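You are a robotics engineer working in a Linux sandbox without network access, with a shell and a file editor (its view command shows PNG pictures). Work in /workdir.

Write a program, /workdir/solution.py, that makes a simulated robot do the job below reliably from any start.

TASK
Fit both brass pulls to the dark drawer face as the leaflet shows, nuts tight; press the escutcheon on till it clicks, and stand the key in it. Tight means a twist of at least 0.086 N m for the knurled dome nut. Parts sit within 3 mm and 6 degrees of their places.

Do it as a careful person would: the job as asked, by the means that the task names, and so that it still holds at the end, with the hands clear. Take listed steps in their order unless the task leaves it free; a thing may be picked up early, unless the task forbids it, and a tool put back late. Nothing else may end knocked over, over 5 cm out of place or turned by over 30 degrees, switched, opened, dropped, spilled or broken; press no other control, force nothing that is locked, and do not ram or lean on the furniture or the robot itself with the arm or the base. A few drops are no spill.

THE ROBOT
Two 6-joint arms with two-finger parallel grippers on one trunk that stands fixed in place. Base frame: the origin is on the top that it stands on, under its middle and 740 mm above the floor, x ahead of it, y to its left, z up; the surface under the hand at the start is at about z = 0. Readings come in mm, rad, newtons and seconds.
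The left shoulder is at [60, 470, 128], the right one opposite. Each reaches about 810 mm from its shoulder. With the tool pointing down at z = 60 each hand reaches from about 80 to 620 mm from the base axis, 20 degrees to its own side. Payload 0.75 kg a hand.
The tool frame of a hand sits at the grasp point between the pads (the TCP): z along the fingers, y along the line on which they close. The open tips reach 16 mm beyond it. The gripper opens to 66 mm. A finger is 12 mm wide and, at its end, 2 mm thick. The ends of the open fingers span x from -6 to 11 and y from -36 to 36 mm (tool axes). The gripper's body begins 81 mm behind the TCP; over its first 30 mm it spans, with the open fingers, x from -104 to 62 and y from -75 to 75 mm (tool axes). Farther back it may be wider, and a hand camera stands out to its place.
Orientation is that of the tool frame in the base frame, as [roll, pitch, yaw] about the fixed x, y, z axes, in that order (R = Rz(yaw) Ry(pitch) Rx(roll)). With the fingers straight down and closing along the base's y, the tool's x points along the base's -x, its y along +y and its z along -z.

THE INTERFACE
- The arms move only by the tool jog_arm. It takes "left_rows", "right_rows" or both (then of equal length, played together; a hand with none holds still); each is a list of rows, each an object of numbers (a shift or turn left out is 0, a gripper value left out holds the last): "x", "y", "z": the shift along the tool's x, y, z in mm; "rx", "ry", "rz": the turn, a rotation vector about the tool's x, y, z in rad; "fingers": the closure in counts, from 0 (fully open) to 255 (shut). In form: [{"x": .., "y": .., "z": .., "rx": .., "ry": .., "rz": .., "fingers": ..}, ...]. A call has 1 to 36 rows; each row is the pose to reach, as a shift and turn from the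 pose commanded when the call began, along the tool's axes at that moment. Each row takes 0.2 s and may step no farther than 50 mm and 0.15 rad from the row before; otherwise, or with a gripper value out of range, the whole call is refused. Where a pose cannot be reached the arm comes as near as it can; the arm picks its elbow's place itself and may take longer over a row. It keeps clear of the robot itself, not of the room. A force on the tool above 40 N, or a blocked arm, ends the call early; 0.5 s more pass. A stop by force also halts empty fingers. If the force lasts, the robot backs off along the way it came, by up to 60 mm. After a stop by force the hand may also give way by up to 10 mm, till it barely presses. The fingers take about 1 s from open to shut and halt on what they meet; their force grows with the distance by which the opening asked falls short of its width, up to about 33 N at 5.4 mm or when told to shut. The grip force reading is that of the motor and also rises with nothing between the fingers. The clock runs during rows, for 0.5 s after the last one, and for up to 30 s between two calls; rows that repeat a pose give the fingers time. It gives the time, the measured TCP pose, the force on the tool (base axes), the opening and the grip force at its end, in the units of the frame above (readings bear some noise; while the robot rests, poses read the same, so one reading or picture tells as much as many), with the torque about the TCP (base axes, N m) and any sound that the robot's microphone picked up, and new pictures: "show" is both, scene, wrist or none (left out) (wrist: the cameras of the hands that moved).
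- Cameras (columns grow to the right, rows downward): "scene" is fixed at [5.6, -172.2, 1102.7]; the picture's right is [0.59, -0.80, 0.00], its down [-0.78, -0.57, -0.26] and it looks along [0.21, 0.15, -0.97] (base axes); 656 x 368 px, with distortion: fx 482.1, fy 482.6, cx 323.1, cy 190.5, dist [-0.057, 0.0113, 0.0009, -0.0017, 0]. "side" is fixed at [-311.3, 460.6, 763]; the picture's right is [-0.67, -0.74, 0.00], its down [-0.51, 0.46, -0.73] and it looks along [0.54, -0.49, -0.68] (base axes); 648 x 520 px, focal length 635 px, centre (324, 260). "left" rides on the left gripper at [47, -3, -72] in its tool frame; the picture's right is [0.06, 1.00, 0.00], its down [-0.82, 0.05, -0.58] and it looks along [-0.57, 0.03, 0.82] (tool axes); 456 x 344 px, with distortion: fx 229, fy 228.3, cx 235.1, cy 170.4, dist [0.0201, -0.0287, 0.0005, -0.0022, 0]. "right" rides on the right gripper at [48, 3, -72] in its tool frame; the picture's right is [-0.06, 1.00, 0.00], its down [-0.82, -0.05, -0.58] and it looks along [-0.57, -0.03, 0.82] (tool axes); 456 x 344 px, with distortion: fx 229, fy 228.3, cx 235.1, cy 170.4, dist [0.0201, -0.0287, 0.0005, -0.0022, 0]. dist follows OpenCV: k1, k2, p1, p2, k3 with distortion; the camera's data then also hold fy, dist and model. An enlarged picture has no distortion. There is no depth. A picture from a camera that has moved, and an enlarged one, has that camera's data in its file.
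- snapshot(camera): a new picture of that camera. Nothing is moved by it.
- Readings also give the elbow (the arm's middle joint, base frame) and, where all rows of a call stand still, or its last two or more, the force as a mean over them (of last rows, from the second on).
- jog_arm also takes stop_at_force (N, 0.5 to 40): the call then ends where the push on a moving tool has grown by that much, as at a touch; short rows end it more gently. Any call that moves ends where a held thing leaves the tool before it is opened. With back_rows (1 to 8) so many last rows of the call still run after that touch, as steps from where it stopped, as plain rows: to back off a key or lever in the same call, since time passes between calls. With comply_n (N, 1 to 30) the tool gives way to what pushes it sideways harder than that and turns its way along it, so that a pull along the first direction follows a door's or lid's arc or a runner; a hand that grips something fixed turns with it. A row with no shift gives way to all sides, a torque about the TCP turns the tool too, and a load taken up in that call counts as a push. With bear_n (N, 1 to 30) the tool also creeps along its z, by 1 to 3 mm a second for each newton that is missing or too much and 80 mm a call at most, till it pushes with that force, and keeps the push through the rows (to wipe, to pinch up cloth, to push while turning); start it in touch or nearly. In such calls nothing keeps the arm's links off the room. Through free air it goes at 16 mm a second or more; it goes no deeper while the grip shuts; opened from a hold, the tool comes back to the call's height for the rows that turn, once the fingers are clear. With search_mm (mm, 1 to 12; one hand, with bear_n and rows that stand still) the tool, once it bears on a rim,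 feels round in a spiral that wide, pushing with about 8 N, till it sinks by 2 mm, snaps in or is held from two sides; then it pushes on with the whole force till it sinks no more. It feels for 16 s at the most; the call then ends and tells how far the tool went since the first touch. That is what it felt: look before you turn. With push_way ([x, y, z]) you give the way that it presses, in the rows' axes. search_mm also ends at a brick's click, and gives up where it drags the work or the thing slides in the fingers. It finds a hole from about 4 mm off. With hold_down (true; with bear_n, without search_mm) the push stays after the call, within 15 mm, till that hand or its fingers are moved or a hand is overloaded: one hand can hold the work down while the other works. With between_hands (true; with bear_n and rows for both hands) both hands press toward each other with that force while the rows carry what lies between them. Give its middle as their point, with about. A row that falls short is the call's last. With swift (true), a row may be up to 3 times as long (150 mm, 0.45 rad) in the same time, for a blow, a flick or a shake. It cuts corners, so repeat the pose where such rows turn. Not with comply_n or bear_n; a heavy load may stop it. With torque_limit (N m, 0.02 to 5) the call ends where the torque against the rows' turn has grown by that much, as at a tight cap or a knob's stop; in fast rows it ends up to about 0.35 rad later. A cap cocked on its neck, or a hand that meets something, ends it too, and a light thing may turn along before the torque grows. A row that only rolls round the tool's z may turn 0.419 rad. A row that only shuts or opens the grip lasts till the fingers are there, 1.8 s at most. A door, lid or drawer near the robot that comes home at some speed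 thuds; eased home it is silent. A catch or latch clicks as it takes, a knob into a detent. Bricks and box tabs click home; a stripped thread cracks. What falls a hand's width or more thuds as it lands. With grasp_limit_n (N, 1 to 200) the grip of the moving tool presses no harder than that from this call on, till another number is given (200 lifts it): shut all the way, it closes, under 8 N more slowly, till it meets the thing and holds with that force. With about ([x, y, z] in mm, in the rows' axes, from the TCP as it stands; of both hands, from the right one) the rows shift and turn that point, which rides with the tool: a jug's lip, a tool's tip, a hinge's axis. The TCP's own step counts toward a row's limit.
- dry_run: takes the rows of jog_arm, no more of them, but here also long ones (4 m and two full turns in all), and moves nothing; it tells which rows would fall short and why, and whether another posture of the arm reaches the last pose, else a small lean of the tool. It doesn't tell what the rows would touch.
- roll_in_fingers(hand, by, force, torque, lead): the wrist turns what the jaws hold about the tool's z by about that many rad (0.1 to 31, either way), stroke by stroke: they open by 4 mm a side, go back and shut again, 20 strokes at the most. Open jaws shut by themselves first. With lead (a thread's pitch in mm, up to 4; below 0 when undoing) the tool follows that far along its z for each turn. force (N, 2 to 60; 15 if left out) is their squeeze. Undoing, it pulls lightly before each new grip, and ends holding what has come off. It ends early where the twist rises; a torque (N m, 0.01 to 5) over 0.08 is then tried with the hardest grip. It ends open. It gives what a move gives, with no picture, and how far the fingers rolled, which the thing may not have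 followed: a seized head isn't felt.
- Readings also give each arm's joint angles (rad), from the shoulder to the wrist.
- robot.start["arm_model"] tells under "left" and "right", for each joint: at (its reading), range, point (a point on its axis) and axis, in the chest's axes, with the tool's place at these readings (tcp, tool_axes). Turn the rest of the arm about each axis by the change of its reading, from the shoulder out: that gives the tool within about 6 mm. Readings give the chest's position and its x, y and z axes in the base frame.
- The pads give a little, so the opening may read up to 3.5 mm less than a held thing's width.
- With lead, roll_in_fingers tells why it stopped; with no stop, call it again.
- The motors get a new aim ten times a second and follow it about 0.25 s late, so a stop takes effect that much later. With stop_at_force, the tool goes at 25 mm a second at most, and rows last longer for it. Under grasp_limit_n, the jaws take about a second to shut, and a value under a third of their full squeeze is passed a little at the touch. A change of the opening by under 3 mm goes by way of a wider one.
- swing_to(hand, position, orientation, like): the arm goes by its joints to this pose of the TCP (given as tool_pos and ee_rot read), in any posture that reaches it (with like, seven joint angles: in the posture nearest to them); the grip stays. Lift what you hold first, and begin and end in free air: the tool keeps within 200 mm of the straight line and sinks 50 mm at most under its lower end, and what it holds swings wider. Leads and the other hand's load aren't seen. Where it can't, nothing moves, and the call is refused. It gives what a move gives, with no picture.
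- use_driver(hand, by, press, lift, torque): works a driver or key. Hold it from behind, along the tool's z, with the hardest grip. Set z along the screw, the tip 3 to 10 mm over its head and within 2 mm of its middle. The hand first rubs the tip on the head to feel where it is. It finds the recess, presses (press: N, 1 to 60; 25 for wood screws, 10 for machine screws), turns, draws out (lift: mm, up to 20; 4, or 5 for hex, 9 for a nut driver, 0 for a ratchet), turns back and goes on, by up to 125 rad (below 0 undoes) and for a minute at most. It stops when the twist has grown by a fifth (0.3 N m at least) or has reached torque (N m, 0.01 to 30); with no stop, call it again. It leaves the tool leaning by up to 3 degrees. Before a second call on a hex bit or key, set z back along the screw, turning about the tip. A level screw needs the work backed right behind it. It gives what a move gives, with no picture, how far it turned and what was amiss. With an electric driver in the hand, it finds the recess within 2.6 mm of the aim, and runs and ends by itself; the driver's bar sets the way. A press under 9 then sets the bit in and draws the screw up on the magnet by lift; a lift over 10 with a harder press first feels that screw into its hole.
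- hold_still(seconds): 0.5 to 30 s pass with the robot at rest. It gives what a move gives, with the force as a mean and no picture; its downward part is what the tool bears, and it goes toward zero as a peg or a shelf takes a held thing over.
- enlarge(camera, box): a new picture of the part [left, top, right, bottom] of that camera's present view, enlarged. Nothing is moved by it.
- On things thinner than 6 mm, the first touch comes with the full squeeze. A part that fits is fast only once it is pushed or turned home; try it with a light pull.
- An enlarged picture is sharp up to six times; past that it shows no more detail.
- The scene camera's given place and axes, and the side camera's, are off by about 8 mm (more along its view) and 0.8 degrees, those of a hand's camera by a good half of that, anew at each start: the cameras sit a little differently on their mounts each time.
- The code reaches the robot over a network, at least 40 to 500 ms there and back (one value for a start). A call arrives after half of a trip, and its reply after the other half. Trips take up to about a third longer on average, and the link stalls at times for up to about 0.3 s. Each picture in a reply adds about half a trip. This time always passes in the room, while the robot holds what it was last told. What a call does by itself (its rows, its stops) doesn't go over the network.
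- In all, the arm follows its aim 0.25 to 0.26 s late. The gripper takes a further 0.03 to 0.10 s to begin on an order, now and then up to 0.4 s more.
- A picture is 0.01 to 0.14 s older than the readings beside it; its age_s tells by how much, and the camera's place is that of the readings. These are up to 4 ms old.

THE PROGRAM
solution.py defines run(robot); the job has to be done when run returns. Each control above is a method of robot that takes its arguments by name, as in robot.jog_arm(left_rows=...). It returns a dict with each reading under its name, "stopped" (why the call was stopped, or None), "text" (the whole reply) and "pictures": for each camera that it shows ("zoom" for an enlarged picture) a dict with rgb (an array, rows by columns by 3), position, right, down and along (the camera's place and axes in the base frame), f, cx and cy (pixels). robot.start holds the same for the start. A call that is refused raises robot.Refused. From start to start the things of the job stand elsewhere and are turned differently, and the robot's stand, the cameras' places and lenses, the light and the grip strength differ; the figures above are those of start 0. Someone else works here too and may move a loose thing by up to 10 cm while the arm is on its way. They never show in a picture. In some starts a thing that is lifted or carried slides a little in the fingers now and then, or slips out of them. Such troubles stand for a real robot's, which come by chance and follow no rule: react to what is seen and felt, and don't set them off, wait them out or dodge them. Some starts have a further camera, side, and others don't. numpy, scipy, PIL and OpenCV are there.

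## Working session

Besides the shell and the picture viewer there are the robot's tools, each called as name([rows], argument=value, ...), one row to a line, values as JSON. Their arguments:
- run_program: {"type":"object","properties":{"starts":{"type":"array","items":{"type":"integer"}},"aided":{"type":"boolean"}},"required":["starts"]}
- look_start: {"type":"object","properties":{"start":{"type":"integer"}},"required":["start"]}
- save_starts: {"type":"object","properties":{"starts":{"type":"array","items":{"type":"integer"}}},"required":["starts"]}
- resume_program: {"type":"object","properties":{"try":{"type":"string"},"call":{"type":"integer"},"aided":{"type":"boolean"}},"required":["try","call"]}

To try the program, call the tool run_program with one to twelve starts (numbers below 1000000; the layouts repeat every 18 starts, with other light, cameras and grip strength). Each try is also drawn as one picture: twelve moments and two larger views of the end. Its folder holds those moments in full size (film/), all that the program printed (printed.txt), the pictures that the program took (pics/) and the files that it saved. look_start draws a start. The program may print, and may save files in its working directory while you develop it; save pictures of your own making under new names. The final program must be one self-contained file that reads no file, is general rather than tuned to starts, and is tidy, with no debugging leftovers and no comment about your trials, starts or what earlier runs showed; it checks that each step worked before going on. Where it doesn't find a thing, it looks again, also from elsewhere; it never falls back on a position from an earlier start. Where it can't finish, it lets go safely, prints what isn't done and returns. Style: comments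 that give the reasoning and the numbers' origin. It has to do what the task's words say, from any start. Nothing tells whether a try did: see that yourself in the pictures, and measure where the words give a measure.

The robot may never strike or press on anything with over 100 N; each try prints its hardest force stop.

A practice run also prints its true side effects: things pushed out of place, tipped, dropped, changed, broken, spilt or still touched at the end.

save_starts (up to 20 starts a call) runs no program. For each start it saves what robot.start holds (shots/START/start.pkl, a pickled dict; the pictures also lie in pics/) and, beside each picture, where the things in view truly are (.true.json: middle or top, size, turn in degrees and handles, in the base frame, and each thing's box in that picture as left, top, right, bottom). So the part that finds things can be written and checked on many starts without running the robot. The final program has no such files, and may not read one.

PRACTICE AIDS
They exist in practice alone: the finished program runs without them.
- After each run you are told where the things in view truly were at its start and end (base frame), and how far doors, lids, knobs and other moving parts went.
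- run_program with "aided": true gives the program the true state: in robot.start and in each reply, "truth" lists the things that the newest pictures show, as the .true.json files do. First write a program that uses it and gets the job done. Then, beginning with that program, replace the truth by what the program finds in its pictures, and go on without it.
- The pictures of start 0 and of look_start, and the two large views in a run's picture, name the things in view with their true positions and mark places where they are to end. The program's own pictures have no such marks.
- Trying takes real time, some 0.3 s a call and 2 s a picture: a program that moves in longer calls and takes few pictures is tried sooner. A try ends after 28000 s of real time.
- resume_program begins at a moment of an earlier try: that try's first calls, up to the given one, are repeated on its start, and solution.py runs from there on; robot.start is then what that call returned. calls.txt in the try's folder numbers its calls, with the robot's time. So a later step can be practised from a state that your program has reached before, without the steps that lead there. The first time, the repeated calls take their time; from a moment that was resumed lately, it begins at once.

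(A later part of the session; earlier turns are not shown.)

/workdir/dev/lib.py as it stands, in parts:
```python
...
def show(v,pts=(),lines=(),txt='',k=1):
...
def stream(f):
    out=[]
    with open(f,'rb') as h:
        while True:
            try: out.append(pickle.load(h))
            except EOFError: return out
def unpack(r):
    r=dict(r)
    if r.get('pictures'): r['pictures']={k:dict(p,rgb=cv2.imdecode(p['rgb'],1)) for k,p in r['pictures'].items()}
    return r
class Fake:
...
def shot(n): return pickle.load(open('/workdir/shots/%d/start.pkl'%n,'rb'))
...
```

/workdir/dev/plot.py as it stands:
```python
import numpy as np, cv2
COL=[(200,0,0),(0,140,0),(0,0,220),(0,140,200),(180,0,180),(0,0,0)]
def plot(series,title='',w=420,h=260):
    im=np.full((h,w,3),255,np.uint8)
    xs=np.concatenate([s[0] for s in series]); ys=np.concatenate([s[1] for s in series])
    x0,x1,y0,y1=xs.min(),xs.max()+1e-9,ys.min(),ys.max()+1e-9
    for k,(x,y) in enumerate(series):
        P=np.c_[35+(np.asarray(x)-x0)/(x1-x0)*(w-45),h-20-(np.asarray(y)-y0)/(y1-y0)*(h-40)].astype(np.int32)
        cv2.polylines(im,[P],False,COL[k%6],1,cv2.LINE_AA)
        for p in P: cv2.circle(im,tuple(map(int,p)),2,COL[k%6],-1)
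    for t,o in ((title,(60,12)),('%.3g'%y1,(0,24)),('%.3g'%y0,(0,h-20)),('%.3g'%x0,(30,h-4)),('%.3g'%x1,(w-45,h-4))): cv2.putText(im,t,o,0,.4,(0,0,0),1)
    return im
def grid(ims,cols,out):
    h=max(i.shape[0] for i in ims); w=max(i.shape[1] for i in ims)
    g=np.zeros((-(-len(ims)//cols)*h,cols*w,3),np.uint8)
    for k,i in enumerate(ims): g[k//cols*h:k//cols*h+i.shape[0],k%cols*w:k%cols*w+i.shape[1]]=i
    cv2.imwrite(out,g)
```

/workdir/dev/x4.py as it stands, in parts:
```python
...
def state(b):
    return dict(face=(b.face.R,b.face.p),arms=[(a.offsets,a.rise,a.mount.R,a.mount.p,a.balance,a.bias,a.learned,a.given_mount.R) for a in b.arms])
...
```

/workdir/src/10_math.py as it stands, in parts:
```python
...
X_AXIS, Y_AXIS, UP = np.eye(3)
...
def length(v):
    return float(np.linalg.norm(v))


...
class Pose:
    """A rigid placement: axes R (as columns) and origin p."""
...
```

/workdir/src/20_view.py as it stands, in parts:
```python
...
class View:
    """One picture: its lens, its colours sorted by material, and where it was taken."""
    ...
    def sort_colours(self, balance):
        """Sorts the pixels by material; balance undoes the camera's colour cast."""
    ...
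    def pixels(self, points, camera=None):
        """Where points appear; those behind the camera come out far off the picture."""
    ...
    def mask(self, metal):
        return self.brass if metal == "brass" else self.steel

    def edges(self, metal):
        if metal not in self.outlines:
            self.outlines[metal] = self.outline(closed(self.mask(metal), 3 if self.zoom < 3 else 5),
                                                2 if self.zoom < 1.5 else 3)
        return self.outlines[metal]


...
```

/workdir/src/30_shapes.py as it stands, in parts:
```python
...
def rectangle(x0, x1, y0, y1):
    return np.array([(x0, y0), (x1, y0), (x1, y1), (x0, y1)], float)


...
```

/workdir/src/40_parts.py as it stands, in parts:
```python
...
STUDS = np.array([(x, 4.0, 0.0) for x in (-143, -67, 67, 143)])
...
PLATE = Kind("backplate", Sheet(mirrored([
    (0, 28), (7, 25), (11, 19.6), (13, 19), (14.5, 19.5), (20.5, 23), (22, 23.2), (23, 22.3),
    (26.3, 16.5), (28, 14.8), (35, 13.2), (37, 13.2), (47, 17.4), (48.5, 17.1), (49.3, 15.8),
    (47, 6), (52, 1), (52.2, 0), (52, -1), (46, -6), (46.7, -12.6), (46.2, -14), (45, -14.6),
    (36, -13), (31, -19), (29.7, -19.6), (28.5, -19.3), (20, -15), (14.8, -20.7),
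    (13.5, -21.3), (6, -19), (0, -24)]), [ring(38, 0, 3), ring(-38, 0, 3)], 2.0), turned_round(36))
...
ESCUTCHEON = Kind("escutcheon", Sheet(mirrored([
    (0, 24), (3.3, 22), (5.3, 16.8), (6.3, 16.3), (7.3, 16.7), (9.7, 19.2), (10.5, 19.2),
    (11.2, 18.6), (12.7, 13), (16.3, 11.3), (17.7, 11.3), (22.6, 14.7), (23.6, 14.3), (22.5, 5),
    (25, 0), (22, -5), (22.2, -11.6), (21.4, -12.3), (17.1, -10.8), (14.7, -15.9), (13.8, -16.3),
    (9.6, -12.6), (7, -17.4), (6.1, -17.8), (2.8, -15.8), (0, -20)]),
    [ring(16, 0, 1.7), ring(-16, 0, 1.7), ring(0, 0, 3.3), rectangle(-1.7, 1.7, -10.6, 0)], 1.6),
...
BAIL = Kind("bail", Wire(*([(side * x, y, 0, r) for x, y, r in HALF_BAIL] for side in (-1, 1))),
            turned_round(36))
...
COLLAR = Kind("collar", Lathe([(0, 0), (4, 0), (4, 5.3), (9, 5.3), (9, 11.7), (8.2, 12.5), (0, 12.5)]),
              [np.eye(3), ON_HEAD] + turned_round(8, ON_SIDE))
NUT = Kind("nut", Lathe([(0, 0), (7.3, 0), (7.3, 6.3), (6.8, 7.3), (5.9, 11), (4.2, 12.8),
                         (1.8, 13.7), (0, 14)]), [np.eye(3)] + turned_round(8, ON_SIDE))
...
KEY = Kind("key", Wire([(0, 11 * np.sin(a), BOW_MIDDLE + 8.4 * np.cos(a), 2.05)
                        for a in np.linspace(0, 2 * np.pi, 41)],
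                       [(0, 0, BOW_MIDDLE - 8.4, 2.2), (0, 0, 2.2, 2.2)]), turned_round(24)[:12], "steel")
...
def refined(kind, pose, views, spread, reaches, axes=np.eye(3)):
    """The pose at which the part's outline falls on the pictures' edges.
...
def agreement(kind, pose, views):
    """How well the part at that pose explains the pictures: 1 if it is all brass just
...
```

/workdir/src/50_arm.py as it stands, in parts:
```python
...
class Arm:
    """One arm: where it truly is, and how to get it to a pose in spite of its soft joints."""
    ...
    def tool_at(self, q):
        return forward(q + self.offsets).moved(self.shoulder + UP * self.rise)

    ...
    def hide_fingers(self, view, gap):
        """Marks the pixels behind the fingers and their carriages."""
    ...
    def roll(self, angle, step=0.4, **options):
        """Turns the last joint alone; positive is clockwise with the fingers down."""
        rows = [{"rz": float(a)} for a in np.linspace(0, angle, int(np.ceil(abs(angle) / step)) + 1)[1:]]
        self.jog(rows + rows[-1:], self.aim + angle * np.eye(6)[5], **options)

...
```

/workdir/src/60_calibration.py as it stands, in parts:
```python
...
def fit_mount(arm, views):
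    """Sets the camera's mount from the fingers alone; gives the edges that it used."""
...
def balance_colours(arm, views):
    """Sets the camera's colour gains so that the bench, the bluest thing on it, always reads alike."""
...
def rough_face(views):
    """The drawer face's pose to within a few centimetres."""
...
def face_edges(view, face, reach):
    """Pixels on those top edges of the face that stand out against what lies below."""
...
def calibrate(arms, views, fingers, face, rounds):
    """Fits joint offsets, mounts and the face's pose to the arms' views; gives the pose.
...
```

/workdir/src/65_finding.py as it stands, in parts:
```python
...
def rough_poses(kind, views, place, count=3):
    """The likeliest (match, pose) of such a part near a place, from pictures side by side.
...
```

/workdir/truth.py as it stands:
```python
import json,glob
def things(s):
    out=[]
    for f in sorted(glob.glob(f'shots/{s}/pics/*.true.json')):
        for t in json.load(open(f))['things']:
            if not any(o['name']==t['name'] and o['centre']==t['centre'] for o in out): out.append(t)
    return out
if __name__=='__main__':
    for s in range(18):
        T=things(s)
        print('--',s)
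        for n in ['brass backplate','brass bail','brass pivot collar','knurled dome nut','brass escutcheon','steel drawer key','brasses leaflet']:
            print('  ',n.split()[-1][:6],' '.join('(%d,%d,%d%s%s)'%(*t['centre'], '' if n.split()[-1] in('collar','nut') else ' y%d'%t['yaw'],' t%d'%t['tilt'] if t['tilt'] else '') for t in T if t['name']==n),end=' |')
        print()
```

run_program(starts=[2,3,4,9,12,13,15])

```text
start 2: the program ran to its end; ended at 349 s after 159 calls; force stops 0; side effects: none; picture: runs/015_start2/film.png
truly, at the start (base frame, mm): brass backplate middle [233.0, 416.0, 22.0], turned -80.0 degrees; brass bail middle [125.0, 94.0, 3.0], turned 9.0 degrees; brass backplate middle [307.0, 435.0, 22.0], turned -90.0 degrees; brass bail middle [347.0, 310.0, 12.0], turned 52.0 degrees; brass pivot collar middle [419.0, -211.0, 6.0], turned 101.0 degrees; brass pivot collar middle [335.0, -129.0, 6.0], turned 9.0 degrees; brass pivot collar middle [75.0, -294.0, 6.0], turned -102.0 degrees; brass pivot collar middle [130.0, -46.0, 6.0], turned -76.0 degrees; steel drawer key middle [313.0, -306.0, 41.0], turned -90.0 degrees; knurled dome nut middle [126.0, -175.0, 7.0], turned 151.0 degrees; knurled dome nut middle [248.0, -196.0, 16.0], turned -83.0 degrees; knurled dome nut middle [335.0, -389.0, 7.0], turned -23.0 degrees; knurled dome nut middle [193.0, 45.0, 7.0], turned 168.0 degrees; brass escutcheon middle [311.0, -214.0, 20.0], turned -87.0 degrees; brasses leaflet middle [473.0, 32.0, 133.0], turned -86.0 degrees; work gloves middle [548.0, 499.0, 13.0], turned -70.0 degrees
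truly, at the end (base frame, mm): brass backplate middle [233.0, 416.0, 22.0], turned -80.0 degrees; brass bail middle [125.0, 94.0, 3.0], turned 9.0 degrees; brass backplate middle [307.0, 435.0, 22.0], turned -90.0 degrees; brass bail middle [347.0, 310.0, 12.0], turned 52.0 degrees; brass pivot collar middle [419.0, -211.0, 6.0], turned 101.0 degrees; brass pivot collar middle [335.0, -129.0, 6.0], turned 9.0 degrees; brass pivot collar middle [75.0, -294.0, 6.0], turned -102.0 degrees; brass pivot collar middle [130.0, -46.0, 6.0], turned -76.0 degrees; steel drawer key middle [313.0, -306.0, 41.0], turned -90.0 degrees; knurled dome nut middle [126.0, -175.0, 7.0], turned 151.0 degrees; knurled dome nut middle [248.0, -196.0, 16.0], turned -83.0 degrees; knurled dome nut middle [335.0, -389.0, 7.0], turned -23.0 degrees; knurled dome nut middle [193.0, 45.0, 7.0], turned 168.0 degrees; brass escutcheon middle [311.0, -214.0, 20.0], turned -87.0 degrees; work gloves middle [548.0, 499.0, 13.0], turned -70.0 degrees; magnifying glass middle [580.0, -410.0, 9.0], turned -115.0 degrees

start 3: the program ran to its end; ended at 287 s after 162 calls; force stops 0; side effects: none; picture: runs/015_start3/film.png
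truly, at the start (base frame, mm): brass backplate middle [285.0, 384.0, 21.0], turned -94.0 degrees; brass bail middle [172.0, 221.0, 3.0], turned -171.0 degrees; brass backplate middle [357.0, 385.0, 22.0], turned -90.0 degrees; brass bail middle [437.0, 331.0, 9.0], turned 83.0 degrees; brass pivot collar middle [293.0, -256.0, 15.0], turned 135.0 degrees; brass pivot collar middle [176.0, -355.0, 6.0], turned -133.0 degrees; brass pivot collar middle [209.0, -219.0, 8.0], turned -97.0 degrees; brass pivot collar middle [204.0, -381.0, 8.0], turned 94.0 degrees; steel drawer key middle [363.0, -356.0, 41.0], turned -90.0 degrees; knurled dome nut middle [491.0, -426.0, 7.0], turned -85.0 degrees; knurled dome nut middle [396.0, -41.0, 7.0], turned 86.0 degrees; knurled dome nut middle [117.0, -53.0, 7.0], turned -169.0 degrees; knurled dome nut middle [195.0, -170.0, 7.0], turned 71.0 degrees; brass escutcheon middle [364.0, -283.0, 19.0], turned -83.0 degrees; brasses leaflet middle [556.0, -53.0, 133.0], turned -91.0 degrees; magnifying glass middle [630.0, -460.0, 9.0], turned -115.0 degrees
truly, at the end (base frame, mm): brass backplate middle [285.0, 384.0, 21.0], turned -94.0 degrees; brass bail middle [172.0, 221.0, 3.0], turned -171.0 degrees; brass backplate middle [357.0, 385.0, 22.0], turned -90.0 degrees; brass bail middle [437.0, 331.0, 9.0], turned 83.0 degrees; brass pivot collar middle [293.0, -256.0, 15.0], turned 135.0 degrees; brass pivot collar middle [176.0, -355.0, 6.0], turned -133.0 degrees; brass pivot collar middle [209.0, -219.0, 8.0], turned -97.0 degrees; brass pivot collar middle [204.0, -381.0, 8.0], turned 94.0 degrees; steel drawer key middle [363.0, -356.0, 41.0], turned -90.0 degrees; knurled dome nut middle [491.0, -426.0, 7.0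], turned -85.0 degrees; knurled dome nut middle [396.0, -41.0, 7.0], turned 86.0 degrees; knurled dome nut middle [117.0, -53.0, 7.0], turned -169.0 degrees; knurled dome nut middle [195.0, -170.0, 7.0], turned 71.0 degrees; brass escutcheon middle [364.0, -283.0, 19.0], turned -83.0 degrees; work gloves middle [598.0, 449.0, 13.0], turned -70.0 degrees; magnifying glass middle [630.0, -460.0, 9.0], turned -115.0 degrees

start 4: the program ran to its end; ended at 299 s after 163 calls; force stops 0; side effects: none; picture: runs/015_start4/film.png
truly, at the start (base frame, mm): brass backplate middle [272.0, 385.0, 22.0], turned -90.0 degrees; brass bail middle [353.0, 222.0, 18.0], turned 126.0 degrees; brass backplate middle [347.0, 365.0, 22.0], turned -83.0 degrees; brass bail middle [176.0, 335.0, 3.0], turned -17.0 degrees; brass pivot collar middle [141.0, -58.0, 6.0], turned 47.0 degrees; brass pivot collar middle [178.0, -342.0, 6.0], turned 42.0 degrees; brass pivot collar middle [91.0, -92.0, 6.0], turned -157.0 degrees; brass pivot collar middle [184.0, -260.0, 6.0], turned 39.0 degrees; steel drawer key middle [363.0, -356.0, 41.0], turned -90.0 degrees; knurled dome nut middle [384.0, 77.0, 7.0], turned 140.0 degrees; knurled dome nut middle [475.0, -216.0, 7.0], turned 20.0 degrees; knurled dome nut middle [294.0, -351.0, 16.0], turned -23.0 degrees; knurled dome nut middle [110.0, -271.0, 7.0], turned -1.0 degrees; brass escutcheon middle [311.0, -265.0, 10.0], turned -94.0 degrees; work gloves middle [598.0, 449.0, 13.0], turned -70.0 degrees; brasses leaflet middle [535.0, 40.0, 133.0], turned -97.0 degrees
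truly, at the end (base frame, mm): brass backplate middle [272.0, 385.0, 22.0], turned -90.0 degrees; brass bail middle [353.0, 222.0, 18.0], turned 126.0 degrees; brass backplate middle [347.0, 365.0, 22.0], turned -83.0 degrees; brass bail middle [176.0, 335.0, 3.0], turned -17.0 degrees; brass pivot collar middle [141.0, -58.0, 6.0], turned 47.0 degrees; brass pivot collar middle [178.0, -342.0, 6.0], turned 42.0 degrees; brass pivot collar middle [91.0, -92.0, 6.0], turned -157.0 degrees; brass pivot collar middle [184.0, -260.0, 6.0], turned 39.0 degrees; steel drawer key middle [363.0, -356.0, 41.0], turned -90.0 degrees; knurled dome nut middle [384.0, 77.0, 7.0], turned 140.0 degrees; knurled dome nut middle [475.0, -216.0, 7.0], turned 20.0 degrees; knurled dome nut middle [294.0, -351.0, 16.0], turned -23.0 degrees; knurled dome nut middle [110.0, -271.0, 7.0], turned -1.0 degrees; brass escutcheon middle [311.0, -265.0, 10.0], turned -94.0 degrees; work gloves middle [598.0, 449.0, 13.0], turned -70.0 degrees; magnifying glass middle [630.0, -460.0, 9.0], turned -115.0 degrees

start 9: the program ran to its end; ended at 337 s after 155 calls; force stops 0; side effects: none; picture: runs/015_start9/film.png
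truly, at the start (base frame, mm): brass backplate middle [222.0, 435.0, 22.0], turned -90.0 degrees; brass bail middle [200.0, 268.0, 15.0], turned 131.0 degrees; brass backplate middle [303.0, 421.0, 22.0], turned -103.0 degrees; brass bail middle [107.0, 293.0, 3.0], turned 91.0 degrees; brass pivot collar middle [184.0, 129.0, 6.0], turned -64.0 degrees; brass pivot collar middle [378.0, -330.0, 6.0], turned 20.0 degrees; brass pivot collar middle [31.0, -273.0, 6.0], turned 101.0 degrees; brass pivot collar middle [239.0, -426.0, 6.0], turned 161.0 degrees; steel drawer key middle [313.0, -306.0, 41.0], turned -90.0 degrees; knurled dome nut middle [134.0, -174.0, 7.0], turned -84.0 degrees; knurled dome nut middle [60.0, -122.0, 7.0], turned -20.0 degrees; knurled dome nut middle [347.0, -12.0, 7.0], turned -53.0 degrees; knurled dome nut middle [176.0, -158.0, 16.0], turned -179.0 degrees; brass escutcheon middle [243.0, -249.0, 10.0], turned -92.0 degrees; brasses leaflet middle [494.0, 44.0, 133.0], turned -85.0 degrees; work gloves middle [548.0, 499.0, 13.0], turned -70.0 degrees
truly, at the end (base frame, mm): brass backplate middle [222.0, 435.0, 22.0], turned -90.0 degrees; brass bail middle [200.0, 268.0, 15.0], turned 131.0 degrees; brass backplate middle [303.0, 421.0, 22.0], turned -103.0 degrees; brass bail middle [107.0, 293.0, 3.0], turned 91.0 degrees; brass pivot collar middle [184.0, 129.0, 6.0], turned -64.0 degrees; brass pivot collar middle [378.0, -330.0, 6.0], turned 20.0 degrees; brass pivot collar middle [31.0, -273.0, 6.0], turned 101.0 degrees; brass pivot collar middle [239.0, -426.0, 6.0], turned 161.0 degrees; steel drawer key middle [313.0, -306.0, 41.0], turned -90.0 degrees; knurled dome nut middle [134.0, -174.0, 7.0], turned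 -84.0 degrees; knurled dome nut middle [60.0, -122.0, 7.0], turned -20.0 degrees; knurled dome nut middle [347.0, -12.0, 7.0], turned -53.0 degrees; knurled dome nut middle [176.0, -158.0, 16.0], turned -179.0 degrees; brass escutcheon middle [243.0, -249.0, 10.0], turned -92.0 degrees; work gloves middle [548.0, 499.0, 13.0], turned -70.0 degrees; magnifying glass middle [580.0, -410.0, 9.0], turned -115.0 degrees

start 12: the program ran to its end; ended at 264 s after 160 calls; force stops 0; side effects: none; picture: runs/015_start12/film.png
truly, at the start (base frame, mm): brass backplate middle [287.0, 468.0, 21.0], turned -92.0 degrees; brass bail middle [210.0, 180.0, 3.0], turned -80.0 degrees; brass backplate middle [367.0, 467.0, 22.0], turned -95.0 degrees; brass bail middle [227.0, 344.0, 15.0], turned -36.0 degrees; brass pivot collar middle [213.0, 7.0, 6.0], turned -173.0 degrees; brass pivot collar middle [98.0, -208.0, 6.0], turned -42.0 degrees; brass pivot collar middle [162.0, -350.0, 6.0], turned 28.0 degrees; brass pivot collar middle [497.0, -252.0, 6.0], turned 71.0 degrees; steel drawer key middle [363.0, -256.0, 41.0], turned -90.0 degrees; knurled dome nut middle [409.0, 63.0, 7.0], turned -60.0 degrees; knurled dome nut middle [277.0, -98.0, 7.0], turned -114.0 degrees; knurled dome nut middle [75.0, -58.0, 7.0], turned -86.0 degrees; knurled dome nut middle [399.0, 21.0, 7.0], turned 98.0 degrees; brass escutcheon middle [358.0, -208.0, 10.0], turned -92.0 degrees; brasses leaflet middle [557.0, 113.0, 133.0], turned -84.0 degrees
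truly, at the end (base frame, mm): brass backplate middle [287.0, 468.0, 21.0], turned -92.0 degrees; brass bail middle [210.0, 180.0, 3.0], turned -80.0 degrees; brass backplate middle [367.0, 467.0, 22.0], turned -95.0 degrees; brass bail middle [227.0, 344.0, 15.0], turned -36.0 degrees; brass pivot collar middle [213.0, 7.0, 6.0], turned -173.0 degrees; brass pivot collar middle [98.0, -208.0, 6.0], turned -42.0 degrees; brass pivot collar middle [162.0, -350.0, 6.0], turned 28.0 degrees; brass pivot collar middle [497.0, -252.0, 6.0], turned 71.0 degrees; steel drawer key middle [363.0, -256.0, 41.0], turned -90.0 degrees; knurled dome nut middle [409.0, 63.0, 7.0], turned -60.0 degrees; knurled dome nut middle [277.0, -98.0, 7.0], turned -114.0 degrees; knurled dome nut middle [75.0, -58.0, 7.0], turned -86.0 degrees; knurled dome nut middle [399.0, 21.0, 7.0], turned 98.0 degrees; brass escutcheon middle [358.0, -208.0, 10.0], turned -92.0 degrees; work gloves middle [598.0, 549.0, 13.0], turned -70.0 degrees; magnifying glass middle [630.0, -360.0, 9.0], turned -115.0 degrees

start 13: the program ran to its end; ended at 294 s after 172 calls; force stops 0; side effects: none; picture: runs/015_start13/film.png
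truly, at the start (base frame, mm): brass backplate middle [286.0, 371.0, 21.0], turned -92.0 degrees; brass bail middle [370.0, 244.0, 12.0], turned 131.0 degrees; brass backplate middle [379.0, 371.0, 19.0], turned -89.0 degrees; brass bail middle [198.0, 389.0, 3.0], turned -90.0 degrees; brass pivot collar middle [427.0, -16.0, 6.0], turned -89.0 degrees; brass pivot collar middle [432.0, -64.0, 6.0], turned 130.0 degrees; brass pivot collar middle [212.0, -221.0, 8.0], turned 90.0 degrees; brass pivot collar middle [137.0, -180.0, 6.0], turned 55.0 degrees; steel drawer key middle [363.0, -356.0, 41.0], turned -90.0 degrees; knurled dome nut middle [189.0, -280.0, 7.0], turned -83.0 degrees; knurled dome nut middle [274.0, -380.0, 16.0], turned 0.0 degrees; knurled dome nut middle [101.0, -334.0, 7.0], turned -173.0 degrees; knurled dome nut middle [228.0, -37.0, 7.0], turned 68.0 degrees; brass escutcheon middle [304.0, -319.0, 10.0], turned -82.0 degrees; brasses leaflet middle [583.0, -89.0, 133.0], turned -85.0 degrees
truly, at the end (base frame, mm): brass backplate middle [286.0, 371.0, 21.0], turned -92.0 degrees; brass bail middle [370.0, 244.0, 12.0], turned 131.0 degrees; brass backplate middle [379.0, 371.0, 19.0], turned -89.0 degrees; brass bail middle [198.0, 389.0, 3.0], turned -90.0 degrees; brass pivot collar middle [427.0, -16.0, 6.0], turned -89.0 degrees; brass pivot collar middle [432.0, -64.0, 6.0], turned 130.0 degrees; brass pivot collar middle [212.0, -221.0, 8.0], turned 90.0 degrees; brass pivot collar middle [137.0, -180.0, 6.0], turned 55.0 degrees; steel drawer key middle [363.0, -356.0, 41.0], turned -90.0 degrees; knurled dome nut middle [189.0, -280.0, 7.0], turned -83.0 degrees; knurled dome nut middle [274.0, -380.0, 16.0], turned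 0.0 degrees; knurled dome nut middle [101.0, -334.0, 7.0], turned -173.0 degrees; knurled dome nut middle [228.0, -37.0, 7.0], turned 68.0 degrees; brass escutcheon middle [304.0, -319.0, 10.0], turned -82.0 degrees; work gloves middle [598.0, 449.0, 13.0], turned -70.0 degrees; magnifying glass middle [630.0, -460.0, 9.0], turned -115.0 degrees

start 15: the program ran to its end; ended at 309 s after 176 calls; force stops 0; side effects: none; picture: runs/015_start15/film.png
truly, at the start (base frame, mm): brass backplate middle [272.0, 435.0, 22.0], turned -90.0 degrees; brass bail middle [166.0, 53.0, 3.0], turned -26.0 degrees; brass backplate middle [349.0, 412.0, 22.0], turned -81.0 degrees; brass bail middle [183.0, 306.0, 3.0], turned 20.0 degrees; brass pivot collar middle [241.0, -24.0, 6.0], turned -160.0 degrees; brass pivot collar middle [457.0, -231.0, 6.0], turned -180.0 degrees; brass pivot collar middle [431.0, -277.0, 6.0], turned 114.0 degrees; brass pivot collar middle [150.0, -130.0, 6.0], turned 59.0 degrees; steel drawer key middle [363.0, -306.0, 41.0], turned -90.0 degrees; knurled dome nut middle [391.0, 126.0, 7.0], turned -16.0 degrees; knurled dome nut middle [322.0, -399.0, 7.0], turned -151.0 degrees; knurled dome nut middle [296.0, -140.0, 7.0], turned -173.0 degrees; knurled dome nut middle [228.0, -92.0, 7.0], turned -1.0 degrees; brass escutcheon middle [279.0, -231.0, 14.0], turned -120.0 degrees; brasses leaflet middle [549.0, 42.0, 133.0], turned -100.0 degrees
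truly, at the end (base frame, mm): brass backplate middle [272.0, 435.0, 22.0], turned -90.0 degrees; brass bail middle [166.0, 53.0, 3.0], turned -26.0 degrees; brass backplate middle [349.0, 412.0, 22.0], turned -81.0 degrees; brass bail middle [183.0, 306.0, 3.0], turned 20.0 degrees; brass pivot collar middle [241.0, -24.0, 6.0], turned -160.0 degrees; brass pivot collar middle [457.0, -231.0, 6.0], turned -180.0 degrees; brass pivot collar middle [431.0, -277.0, 6.0], turned 114.0 degrees; brass pivot collar middle [150.0, -130.0, 6.0], turned 59.0 degrees; steel drawer key middle [363.0, -306.0, 41.0], turned -90.0 degrees; knurled dome nut middle [391.0, 126.0, 7.0], turned -16.0 degrees; knurled dome nut middle [322.0, -399.0, 7.0], turned -151.0 degrees; knurled dome nut middle [296.0, -140.0, 7.0], turned -173.0 degrees; knurled dome nut middle [228.0, -92.0, 7.0], turned -1.0 degrees; brass escutcheon middle [279.0, -231.0, 14.0], turned -120.0 degrees; work gloves middle [598.0, 499.0, 13.0], turned -70.0 degrees; magnifying glass middle [630.0, -410.0, 9.0], turned -115.0 degrees
```

```bash
cd /workdir; for s in 2 3 4 9 12 13 15; do head -1 runs/015_start$s/log.txt | sed 's/np.float64//g;s/array//g' | cut -c1-230; grep -c brass runs/015_start$s/log.txt;  grep TROUBLE runs/015_start$s/log.txt; done
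cat >> dev/lib.py <<'E'
class Run:
    """A recorded try: its views with the cameras they had, and the calibrated state."""
    def __init__(s,name):
        s.name=name; s.R=stream('/workdir/runs/%s/rec.pkl'%name); s.D=stream('/workdir/runs/%s/data.pkl'%name)
        s.start=unpack(s.R[0][2]); s.n=int(name.split('start')[1]); s.V={d['n']:d for d in s.D if d['tag']=='view'}
        st=[d for d in s.D if d['tag']=='state']
        if st:
            st=st[0]; s.face=Pose(*st['face']); s.learned_at=st['n']
            if 'arm_model' not in s.start: s.start['arm_model']=shot(0)['arm_model']; s.start['pictures']=shot(s.n%18)['pictures']
            s.arms=[Arm(Fake(s.start),h) for h in('left','right')]
            for a,(o,r,R,p,b,bias,l,g) in zip(s.arms,st['arms']): a.offsets,a.rise,a.mount,a.balance=o,r,Pose(R,p),b
    def view(s,n):
        d=s.V[n]; a=s.arms[d['arm']=='right']; p=list(unpack(s.R[n][2])['pictures'].values())[0]
        v=View(p,a.tool_at(d['q'])@a.mount,d['q'],a.balance); a.hide_fingers(v,d['gap']); v.arm=a; v.n=n; return v
    def tagged(s,tag): return [d for d in s.D if d['tag']==tag]
LOOKS=['014_start16']+['015_start%d'%s for s in (2,3,4,9,12,13,15)]
NAMES={'brass backplate':PLATE,'brass bail':BAIL,'brass pivot collar':COLLAR,'knurled dome nut':NUT,'brass escutcheon':ESCUTCHEON,'steel drawer key':KEY}
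E
cat > dev/t18.py <<'E'
from lib import *
from truth import things
import time
out=[]
for name in LOOKS:
    r=Run(name); T=[t for t in things(r.n) if t['name'] in NAMES]; print('--',name)
    for d in r.tagged('thing'):
        t=min(T,key=lambda o:length(o['centre'][:2]-d['place'][:2])); kind=NAMES[t['name']]
        if length(t['centre'][:2]-d['place'][:2])>30: continue
        V=[r.view(n) for n in d['views']]; res=[]
        for m,p in rough_poses(kind,V,d['place']):
            p=refined(kind,p,V,[4,4,4,.2,.2,.2],[4,2,1,.7]); res.append((agreement(kind,p,V),m,p))
        a,m,p=max(res,key=lambda x:x[0]); out.append((name,d,t,p.R,p.p))
        if name in LOOKS[:2]: print(V[0].arm.name[0],kind.name[:6],'m%.2f a%.2f'%(m,a),p(kind.middle)-t['centre'],'low %.1f'%p(kind.shape.cloud)[:,2].min(),'tilt %.0f/%d'%(p.tilt*57.3,t['tilt']))
    if name==LOOKS[1]: break
E
time python dev/t18.py
```

```text
[97 189] face [263.    48.47  36.  ] -90.02431450516937 cpu 44.392585122999996 [(([ 0.82,  0.03, -0.2 , -2.68,  0.97,  1.95]), (0.2931773252152314)), (([ 0.64,  0.74, -0.31, -2.28,  1.02, -1.31]), (0.2931773252152314))]
13
[117 259] TROUBLE [191.46  43.87  10.  ] there is no clear way for the left arm
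[100 155] face [319.69  -4.41  36.  ] -90.74029161325352 cpu 44.843856834 [(([ 1.29, -0.32, -0.59, -4.13, -0.57,  1.25]), (-1.6184553569807691)), (([-1.12,  0.01,  0.04,  0.33,  0.87, -1.92]), (-1.6184553569807691))]
13
[97 155] face [315.32   7.67  36.  ] -88.99555438648792 cpu 42.887135348 [(([ 0.15,  0.51, -0.14,  3.34,  2.52, -1.53]), (1.0415446026366262)), (([-0.85,  0.25, -0.05,  4.85, -1.79, -2.57]), (1.0415446026366262))]
14
[97 183] face [266.84  50.21  36.  ] -90.30336254134511 cpu 42.335179839000006 [(([-0.66,  0.  ,  0.03,  1.14, -1.27, -0.85]), (-0.0152096493673546)), (([ 0.8 ,  0.31, -0.46, -2.08, -0.41, -2.54]), (-0.0152096493673546))]
12
[130 282] TROUBLE [ 177.27 -157.35   10.  ] there is no clear way for the right arm
[130 282] TROUBLE [ 134.75 -175.62   10.  ] there is no clear way for the right arm
[97 135] face [310.87 101.35  36.  ] -89.2749759450079 cpu 41.909287568 [(([ 1.17, -0.23,  0.18, -1.4 ,  2.46,  4.67]), (-0.14407802405860826)), (([-0.55, -0.05, -0.01,  1.89,  0.93,  1.84]), (-0.14407802405860826))]
13
[147 245] TROUBLE [ 495.13 -248.48   10.  ] there is no clear way for the right arm
[100 150] face [318.55   1.13  36.  ] -89.72489822941071 cpu 44.82193144 [(([-0.01,  0.06, -0.22,  0.95,  0.14, -0.13]), (-0.6966455920465463)), (([ 0.39, -0.25,  0.35, -0.41, -2.12,  4.84]), (-0.6966455920465463))]
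15
[97 151] face [315.77  51.07  36.  ] -89.71879113691331 cpu 45.028139731 [(([ 1.54, -0.46, -0.02, -3.03,  1.21,  1.47]), (-0.8741788938328944)), (([-0.35, -0.24,  0.46,  1.22, -1.04, -4.41]), (-0.8741788938328944))]
13
-- 014_start16
l backpl m0.96 a0.89 [-11.2   -0.4   -2.21] low 18.6 tilt 0/0
l backpl m0.62 a0.78 [-11.96   1.76  -1.59] low 8.3 tilt 23/21
l bail m0.81 a0.93 [-8.67  1.89 -0.17] low 8.8 tilt 9/9
l bail m0.95 a0.95 [-8.14 -1.81  1.44] low 1.4 tilt 3/3
l nut m0.96 a0.92 [-5.29 -3.05  0.93] low 0.9 tilt 1/0
l collar m0.75 a0.81 [-3.53 -1.31  4.12] low 1.2 tilt 73/0
l nut m0.98 a0.94 [-4.71 -1.61  1.53] low 1.1 tilt 4/0
r nut m0.98 a0.94 [-4.38  0.56  0.98] low 0.4 tilt 5/0
r nut m0.98 a0.92 [-3.83 -0.57  1.97] low 1.8 tilt 2/0
r escutc m0.81 a0.94 [-3.44  0.03  1.05] low 9.8 tilt 1/0
r collar m0.75 a0.73 [-2.43 -0.4   6.45] low 3.5 tilt 76/0
r key m0.87 a0.48 [-4.88 -0.49 11.92] low 23.3 tilt 6/4
r key m0.67 a0.30 [3.71 0.38 6.72] low 18.1 tilt 5/4
r collar m0.98 a0.82 [-3.23  0.48  1.17] low -0.5 tilt 169/180
r collar m0.75 a0.84 [-1.23  1.92  3.11] low 0.3 tilt 72/0
-- 015_start2
l backpl m0.97 a0.93 [-2.03 -1.67 -1.65] low 19.3 tilt 0/0
l backpl m0.96 a0.93 [-2.06 -1.29 -1.92] low 18.3 tilt 2/0
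l bail m0.87 a0.95 [-1.99 -1.86  0.88] low 9.7 tilt 3/3
l bail m0.95 a0.96 [-1.63 -1.72  0.14] low -0.2 tilt 3/3
r collar m0.74 a0.82 [-4.15 -2.16  5.53] low 1.3 tilt 109/0
r collar m0.75 a0.79 [-0.87 -3.25  2.73] low -0.1 tilt 73/0
r nut m0.99 a0.98 [-2.77 -0.78  2.21] low 1.7 tilt 4/0
r nut m0.98 a0.97 [-2.67 -1.86  0.78] low 9.5 tilt 3/0
r collar m0.90 a0.93 [-2.36 -2.42  3.13] low 1.7 tilt 171/0
r escutc m0.86 a0.93 [-1.35 -1.57 -0.29] low 18.2 tilt 2/0
r collar m0.89 a0.91 [-3.05 -0.87  6.34] low 5.3 tilt 174/0
r key m0.60 a0.36 [-4.24 -2.76 11.43] low 22.8 tilt 4/4
r key m0.62 a0.31 [ 3.64 -1.7  10.33] low 21.8 tilt 7/4
r nut m0.90 a0.76 [-2.66 -2.83  1.14] low 0.8 tilt 3/90
real	0m58.136s
user	0m45.944s
sys	0m1.269s
```

```bash
cd /workdir && cat > dev/t19.py <<'E'
from lib import *
from truth import things
ims=[]
for name in LOOKS[:3]:
    r=Run(name); T=[t for t in things(r.n) if t['name'] in NAMES]
    for d in r.tagged('thing'):
        t=min(T,key=lambda o:length(o['centre'][:2]-d['place'][:2])); kind=NAMES[t['name']]
        if length(t['centre'][:2]-d['place'][:2])>30 or not(kind is COLLAR or (kind is NUT and t['tilt']) or (kind is KEY and name==LOOKS[0])): continue
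        v=r.view(d['views'][0]); im=show(v,[v.edges(kind.metal)]); c=v.pixels(d['place'])
        cv2.drawContours(im,cv2.findContours(np.uint8(v.mask(kind.metal)),cv2.RETR_LIST,cv2.CHAIN_APPROX_NONE)[0],-1,(255,0,255))
        im=cv2.getRectSubPix(im,(220,220),tuple(c)); cv2.putText(im,'%d t%d'%(r.n,t['tilt']),(3,14),0,.5,(0,0,255)); ims.append(im)
grid(ims,6,'v/a.png')
E
python dev/t19.py
```

```text
(no output)
```

View /workdir/v/a.png

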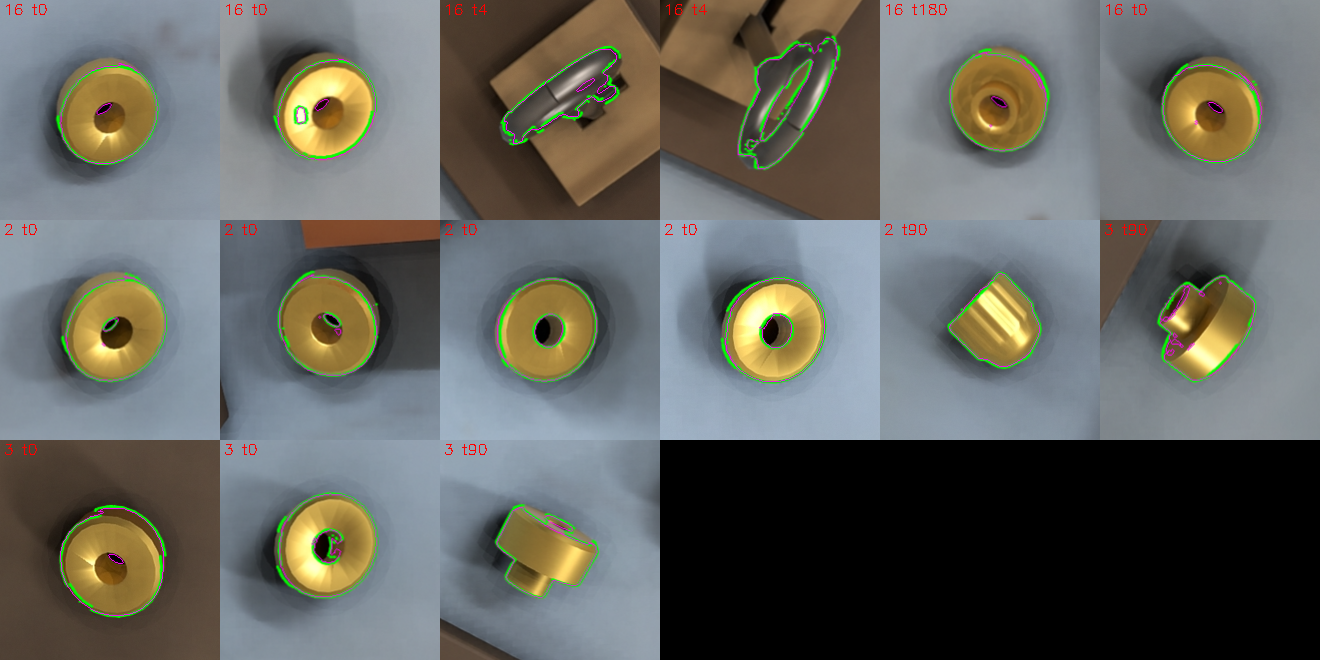

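```bash
cd /workdir && cat > dev/t20.py <<'E'
from lib import *
from truth import things
import time
def recal(r,rounds=([None],[None,6,4,3,2])):
    arms=r.arms=[Arm(Fake(r.start),h) for h in('left','right')]
    N=[n for n in r.V if n<=r.learned_at]; V={a:[r.view(n) for n in N if r.V[n]['arm']==a.name] for a in arms}
    S={a:V[a][:8] for a in arms}; fingers={a:fit_mount(a,S[a]) for a in arms}
    for a in arms: balance_colours(a,S[a])
    face,_=calibrate(arms,S,fingers,rough_face(sum(S.values(),[])),rounds[0]); f0=face
    for a in arms:
        for v in V[a][8:]: v.sort_colours(a.balance); v.camera=a.tool_at(v.joints)@a.mount; a.hide_fingers(v,66)
    face,m=calibrate(arms,V,fingers,face,rounds[1]); r.face=face
    return V,fingers,f0,m
if __name__=='__main__':
    r=Run(LOOKS[0]); V,fingers,f0,m=recal(r); print(f0.p,r.face.p,r.face.yaw*57.3,m)
    a=r.arms[0]; ims=[]
    for v in V[a][8:]:
        pts=[face_edges(v,r.face,round(2*v.zoom))]; C=rectangle(-175,175,-52,52); L=[v.pixels(r.face(np.c_[np.linspace(p,q,40),np.zeros(40)])) for p,q in zip(C,np.roll(C,-1,0))]
        if v.zoom<1.2: print(v.joints); 
        ims.append(cv2.resize(show(v,pts+[v.pixels(r.face(STUDS+UP*21))],[l[(abs(l)<3000).all(1)] for l in L]),None,fx=.6,fy=.6,interpolation=cv2.INTER_AREA))
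    grid(ims,5,'v/a.png')
E
time python dev/t20.py
```

```text
[253.41 103.11  36.  ] [259.26 100.07  36.  ] -89.11315171200923 0.17865849499857978
[-0.94 -0.06  1.94  0.05  1.2  -0.03]
[-0.93  0.2   1.45  0.05  1.73 -0.02]
[-1.19 -0.11  2.    0.31  1.17 -1.57]
[-1.19  0.57  1.03  0.05  1.48 -1.23]
[-0.95 -0.04  1.9   0.05  1.22 -2.54]
[-1.01  0.65  0.63 -0.26  1.83 -1.55]
[-0.94 -0.41  2.23  0.05  0.96 -0.02]
[-1.18  0.58  1.01  0.05  1.49  1.18]
[-1.2  -0.06  1.74  0.34  1.47  1.28]
[-1.18  0.6   0.97  0.04  1.51  2.48]
real	0m36.879s
user	0m34.107s
sys	0m0.831s
```

View /workdir/v/a.png

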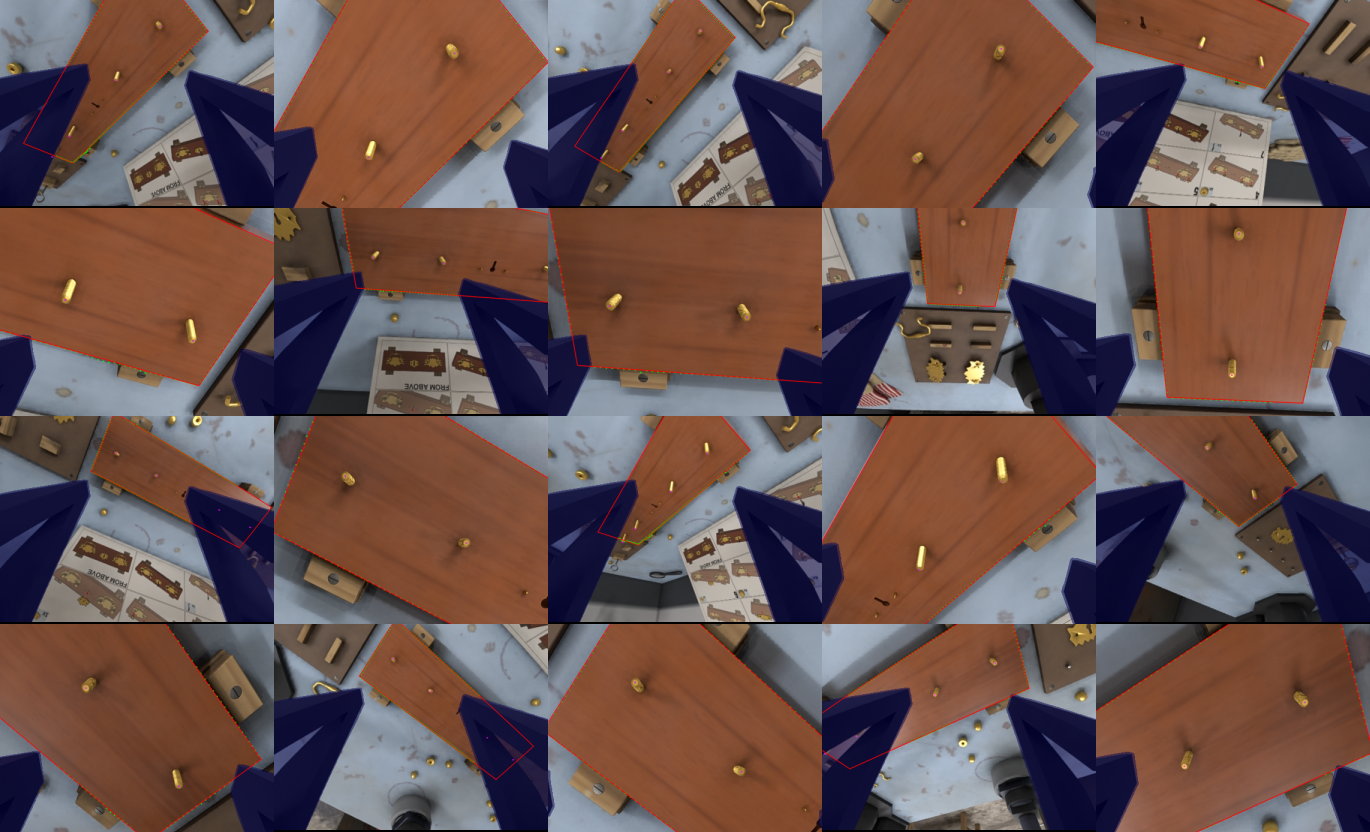

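```bash
cd /workdir && cat > dev/t21.py <<'E'
from lib import *
from truth import things
for name in LOOKS:
    r=Run(name); st=r.tagged('state')[0]; print(name,r.start['chest position'],[a.shoulder for a in r.arms],[x[5] for x in st['arms']])
    if name==LOOKS[0]:
        for d in r.tagged('follow')[3:30:9]:
            print(d['arm'],(d['q']*1000).round(),r.R[d['n']][2][d['arm']+'_joint angles'])
        print(r.start['arm_model']['left'])
T={}
for name in LOOKS:
    r=Run(name); T=[t for t in things(r.n) if t['name'] in NAMES]; E={'left':[],'right':[]}
    for d in r.tagged('thing'):
        t=min(T,key=lambda o:length(o['centre'][:2]-d['place'][:2])); kind=NAMES[t['name']]
        if length(t['centre'][:2]-d['place'][:2])>30 or kind in(KEY,COLLAR) or t['tilt']>5: continue
        V=[r.view(n) for n in d['views']]; m,p=rough_poses(kind,V,d['place'])[0]; p=refined(kind,p,V,[4,4,4,.1,.1,.2],[4,2,1])
        E[V[0].arm.name].append(np.r_[t['centre'][:2]-V[0].arm.shoulder[:2],(p(kind.middle)-t['centre'])[:2]])
    for h,e in E.items():
        e=np.array(e); A=np.concatenate([[[1,0,-y],[0,1,x]] for x,y,_,_ in e]); b=e[:,2:].ravel(); x=np.linalg.lstsq(A,b,rcond=None)[0]
        print(name,h,len(e),'shift',x[:2],'rot %.2f'%(x[2]*57.3),'res %.2f'%np.std(A@x-b),end=' | ')
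    print()
E
time python dev/t21.py
```

```text
014_start16 [0.1, -0.1, 128.1] [array([ 60.1, 469.9, 128.1]), array([  60.1, -470.1,  128.1])] [array([-0.02, -0.89, -0.53]), array([ 0.02, -0.12,  0.76])]
left [-138.  488.  857.    0. 1970.    6.] [0.138, 0.489, 0.0, 0.857, -0.002, 1.972, -0.007]
right [ 142.  480.  872.   -3. 1961.   -0.] [0.141, 0.48, 0.0, 0.873, -0.002, 1.96, -0.002]
right [ 1167.   552.  1061.    -5.  1516. -1213.] [1.166, 0.553, 0.0, 1.059, -0.005, 1.517, -1.215]
{'at': [0.40352, -0.09442, 0.0, 1.55387, 0.00105, 1.70222, 0.40195], 'range': [[-3.05433, 3.05433], [-1.81514, 1.22173], [0.0, 0.0], [0.03491, 3.10669], [-3.05433, 3.05433], [-1.8326, 2.19911], [-3.05433, 3.05433]], 'point': [[60.0, 470.0, -48.0], [60.0, 470.0, 0.0], [60.0, 470.0, 0.0], [88.5, 457.8, 304.3], [271.3, 379.8, 326.5], [362.7, 340.8, 337.6], [360.7, 341.5, 232.9]], 'axis': [[0.0, 0.0, -1.0], [0.3927, 0.9197, 0.0], [0.0, 0.0, 0.0], [0.3927, 0.9197, 0.0], [-0.914, 0.3902, -0.1111], [0.3928, 0.9196, -0.0011], [0.0189, -0.0068, 0.9998]], 'slides': [False, False, False, False, False, False, False], 'tcp': [359.0, 342.1, 137.9], 'tool_axes': [[-0.9998, 0.0009, 0.0181], [0.001, 1.0, 0.0068], [-0.0181, 0.0068, -0.9998]]}
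015_start2 [0.1, -0.1, 127.8] [array([ 60.1, 469.9, 127.8]), array([  60.1, -470.1,  127.8])] [array([ 0.28,  0.39, -0.54]), array([0.07, 0.16, 0.84])]
015_start3 [0.1, -0.1, 128.3] [array([ 60.1, 469.9, 128.3]), array([  60.1, -470.1,  128.3])] [array([ 0.42, -0.35, -0.49]), array([-0.09, -0.14,  1.13])]
015_start4 [-0.1, -0.0, 127.9] [array([ 59.9, 470. , 127.9]), array([  59.9, -470. ,  127.9])] [array([-0.8 , -0.03, -0.81]), array([-0.12,  0.29,  0.97])]
015_start9 [0.1, -0.1, 128.0] [array([ 60.1, 469.9, 128. ]), array([  60.1, -470.1,  128. ])] [array([-0.04,  0.57, -0.72]), array([0.22, 0.16, 0.9 ])]
015_start12 [-0.1, 0.1, 127.9] [array([ 59.9, 470.1, 127.9]), array([  59.9, -469.9,  127.9])] [array([-0.23, -0.87, -0.56]), array([-0.08, -0.33,  0.89])]
015_start13 [0.1, -0.1, 128.1] [array([ 60.1, 469.9, 128.1]), array([  60.1, -470.1,  128.1])] [array([ 0.37, -1.03, -0.9 ]), array([-0.07, -0.16,  1.04])]
015_start15 [-0.0, -0.1, 128.0] [array([ 60. , 469.9, 128. ]), array([  60. , -470.1,  128. ])] [array([ 0.55,  0.56, -0.74]), array([0.1 , 0.05, 0.9 ])]
014_start16 left 4 shift [-10.81  -3.03] rot 0.80 res 0.29 | 014_start16 right 3 shift [-2.1  -0.99] rot 0.28 res 0.11 | 
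015_start2 left 4 shift [-2.05 -1.78] rot 0.04 res 0.17 | 015_start2 right 3 shift [-3.16 -0.84] rot -0.19 res 0.52 | 
015_start3 left 2 shift [ 6.1  -5.14] rot 0.23 res 0.14 | 015_start3 right 4 shift [-3.6   0.34] rot -1.13 res 0.25 | 
015_start4 left 4 shift [-9.75  1.57] rot 1.29 res 0.31 | 015_start4 right 4 shift [5.25 5.68] rot 0.43 res 0.41 | 
015_start9 left 3 shift [4.25 1.19] rot -0.19 res 0.21 | 015_start9 right 3 shift [ 3.98 -1.83] rot 0.41 res 0.43 | 
015_start12 left 4 shift [-8.99 -2.23] rot 0.78 res 0.35 | 015_start12 right 3 shift [-2.59  1.32] rot 0.00 res 0.16 | 
015_start13 left 4 shift [ 1.7 -0.2] rot 0.24 res 0.15 | 015_start13 right 5 shift [ 6.02 -0.01] rot 0.27 res 0.31 | 
015_start15 left 5 shift [-2.51 -1.77] rot 0.60 res 0.22 | 015_start15 right 2 shift [1.14 1.34] rot -0.02 res 0.14 | 
real	0m41.347s
user	0m37.977s
sys	0m0.803s
```

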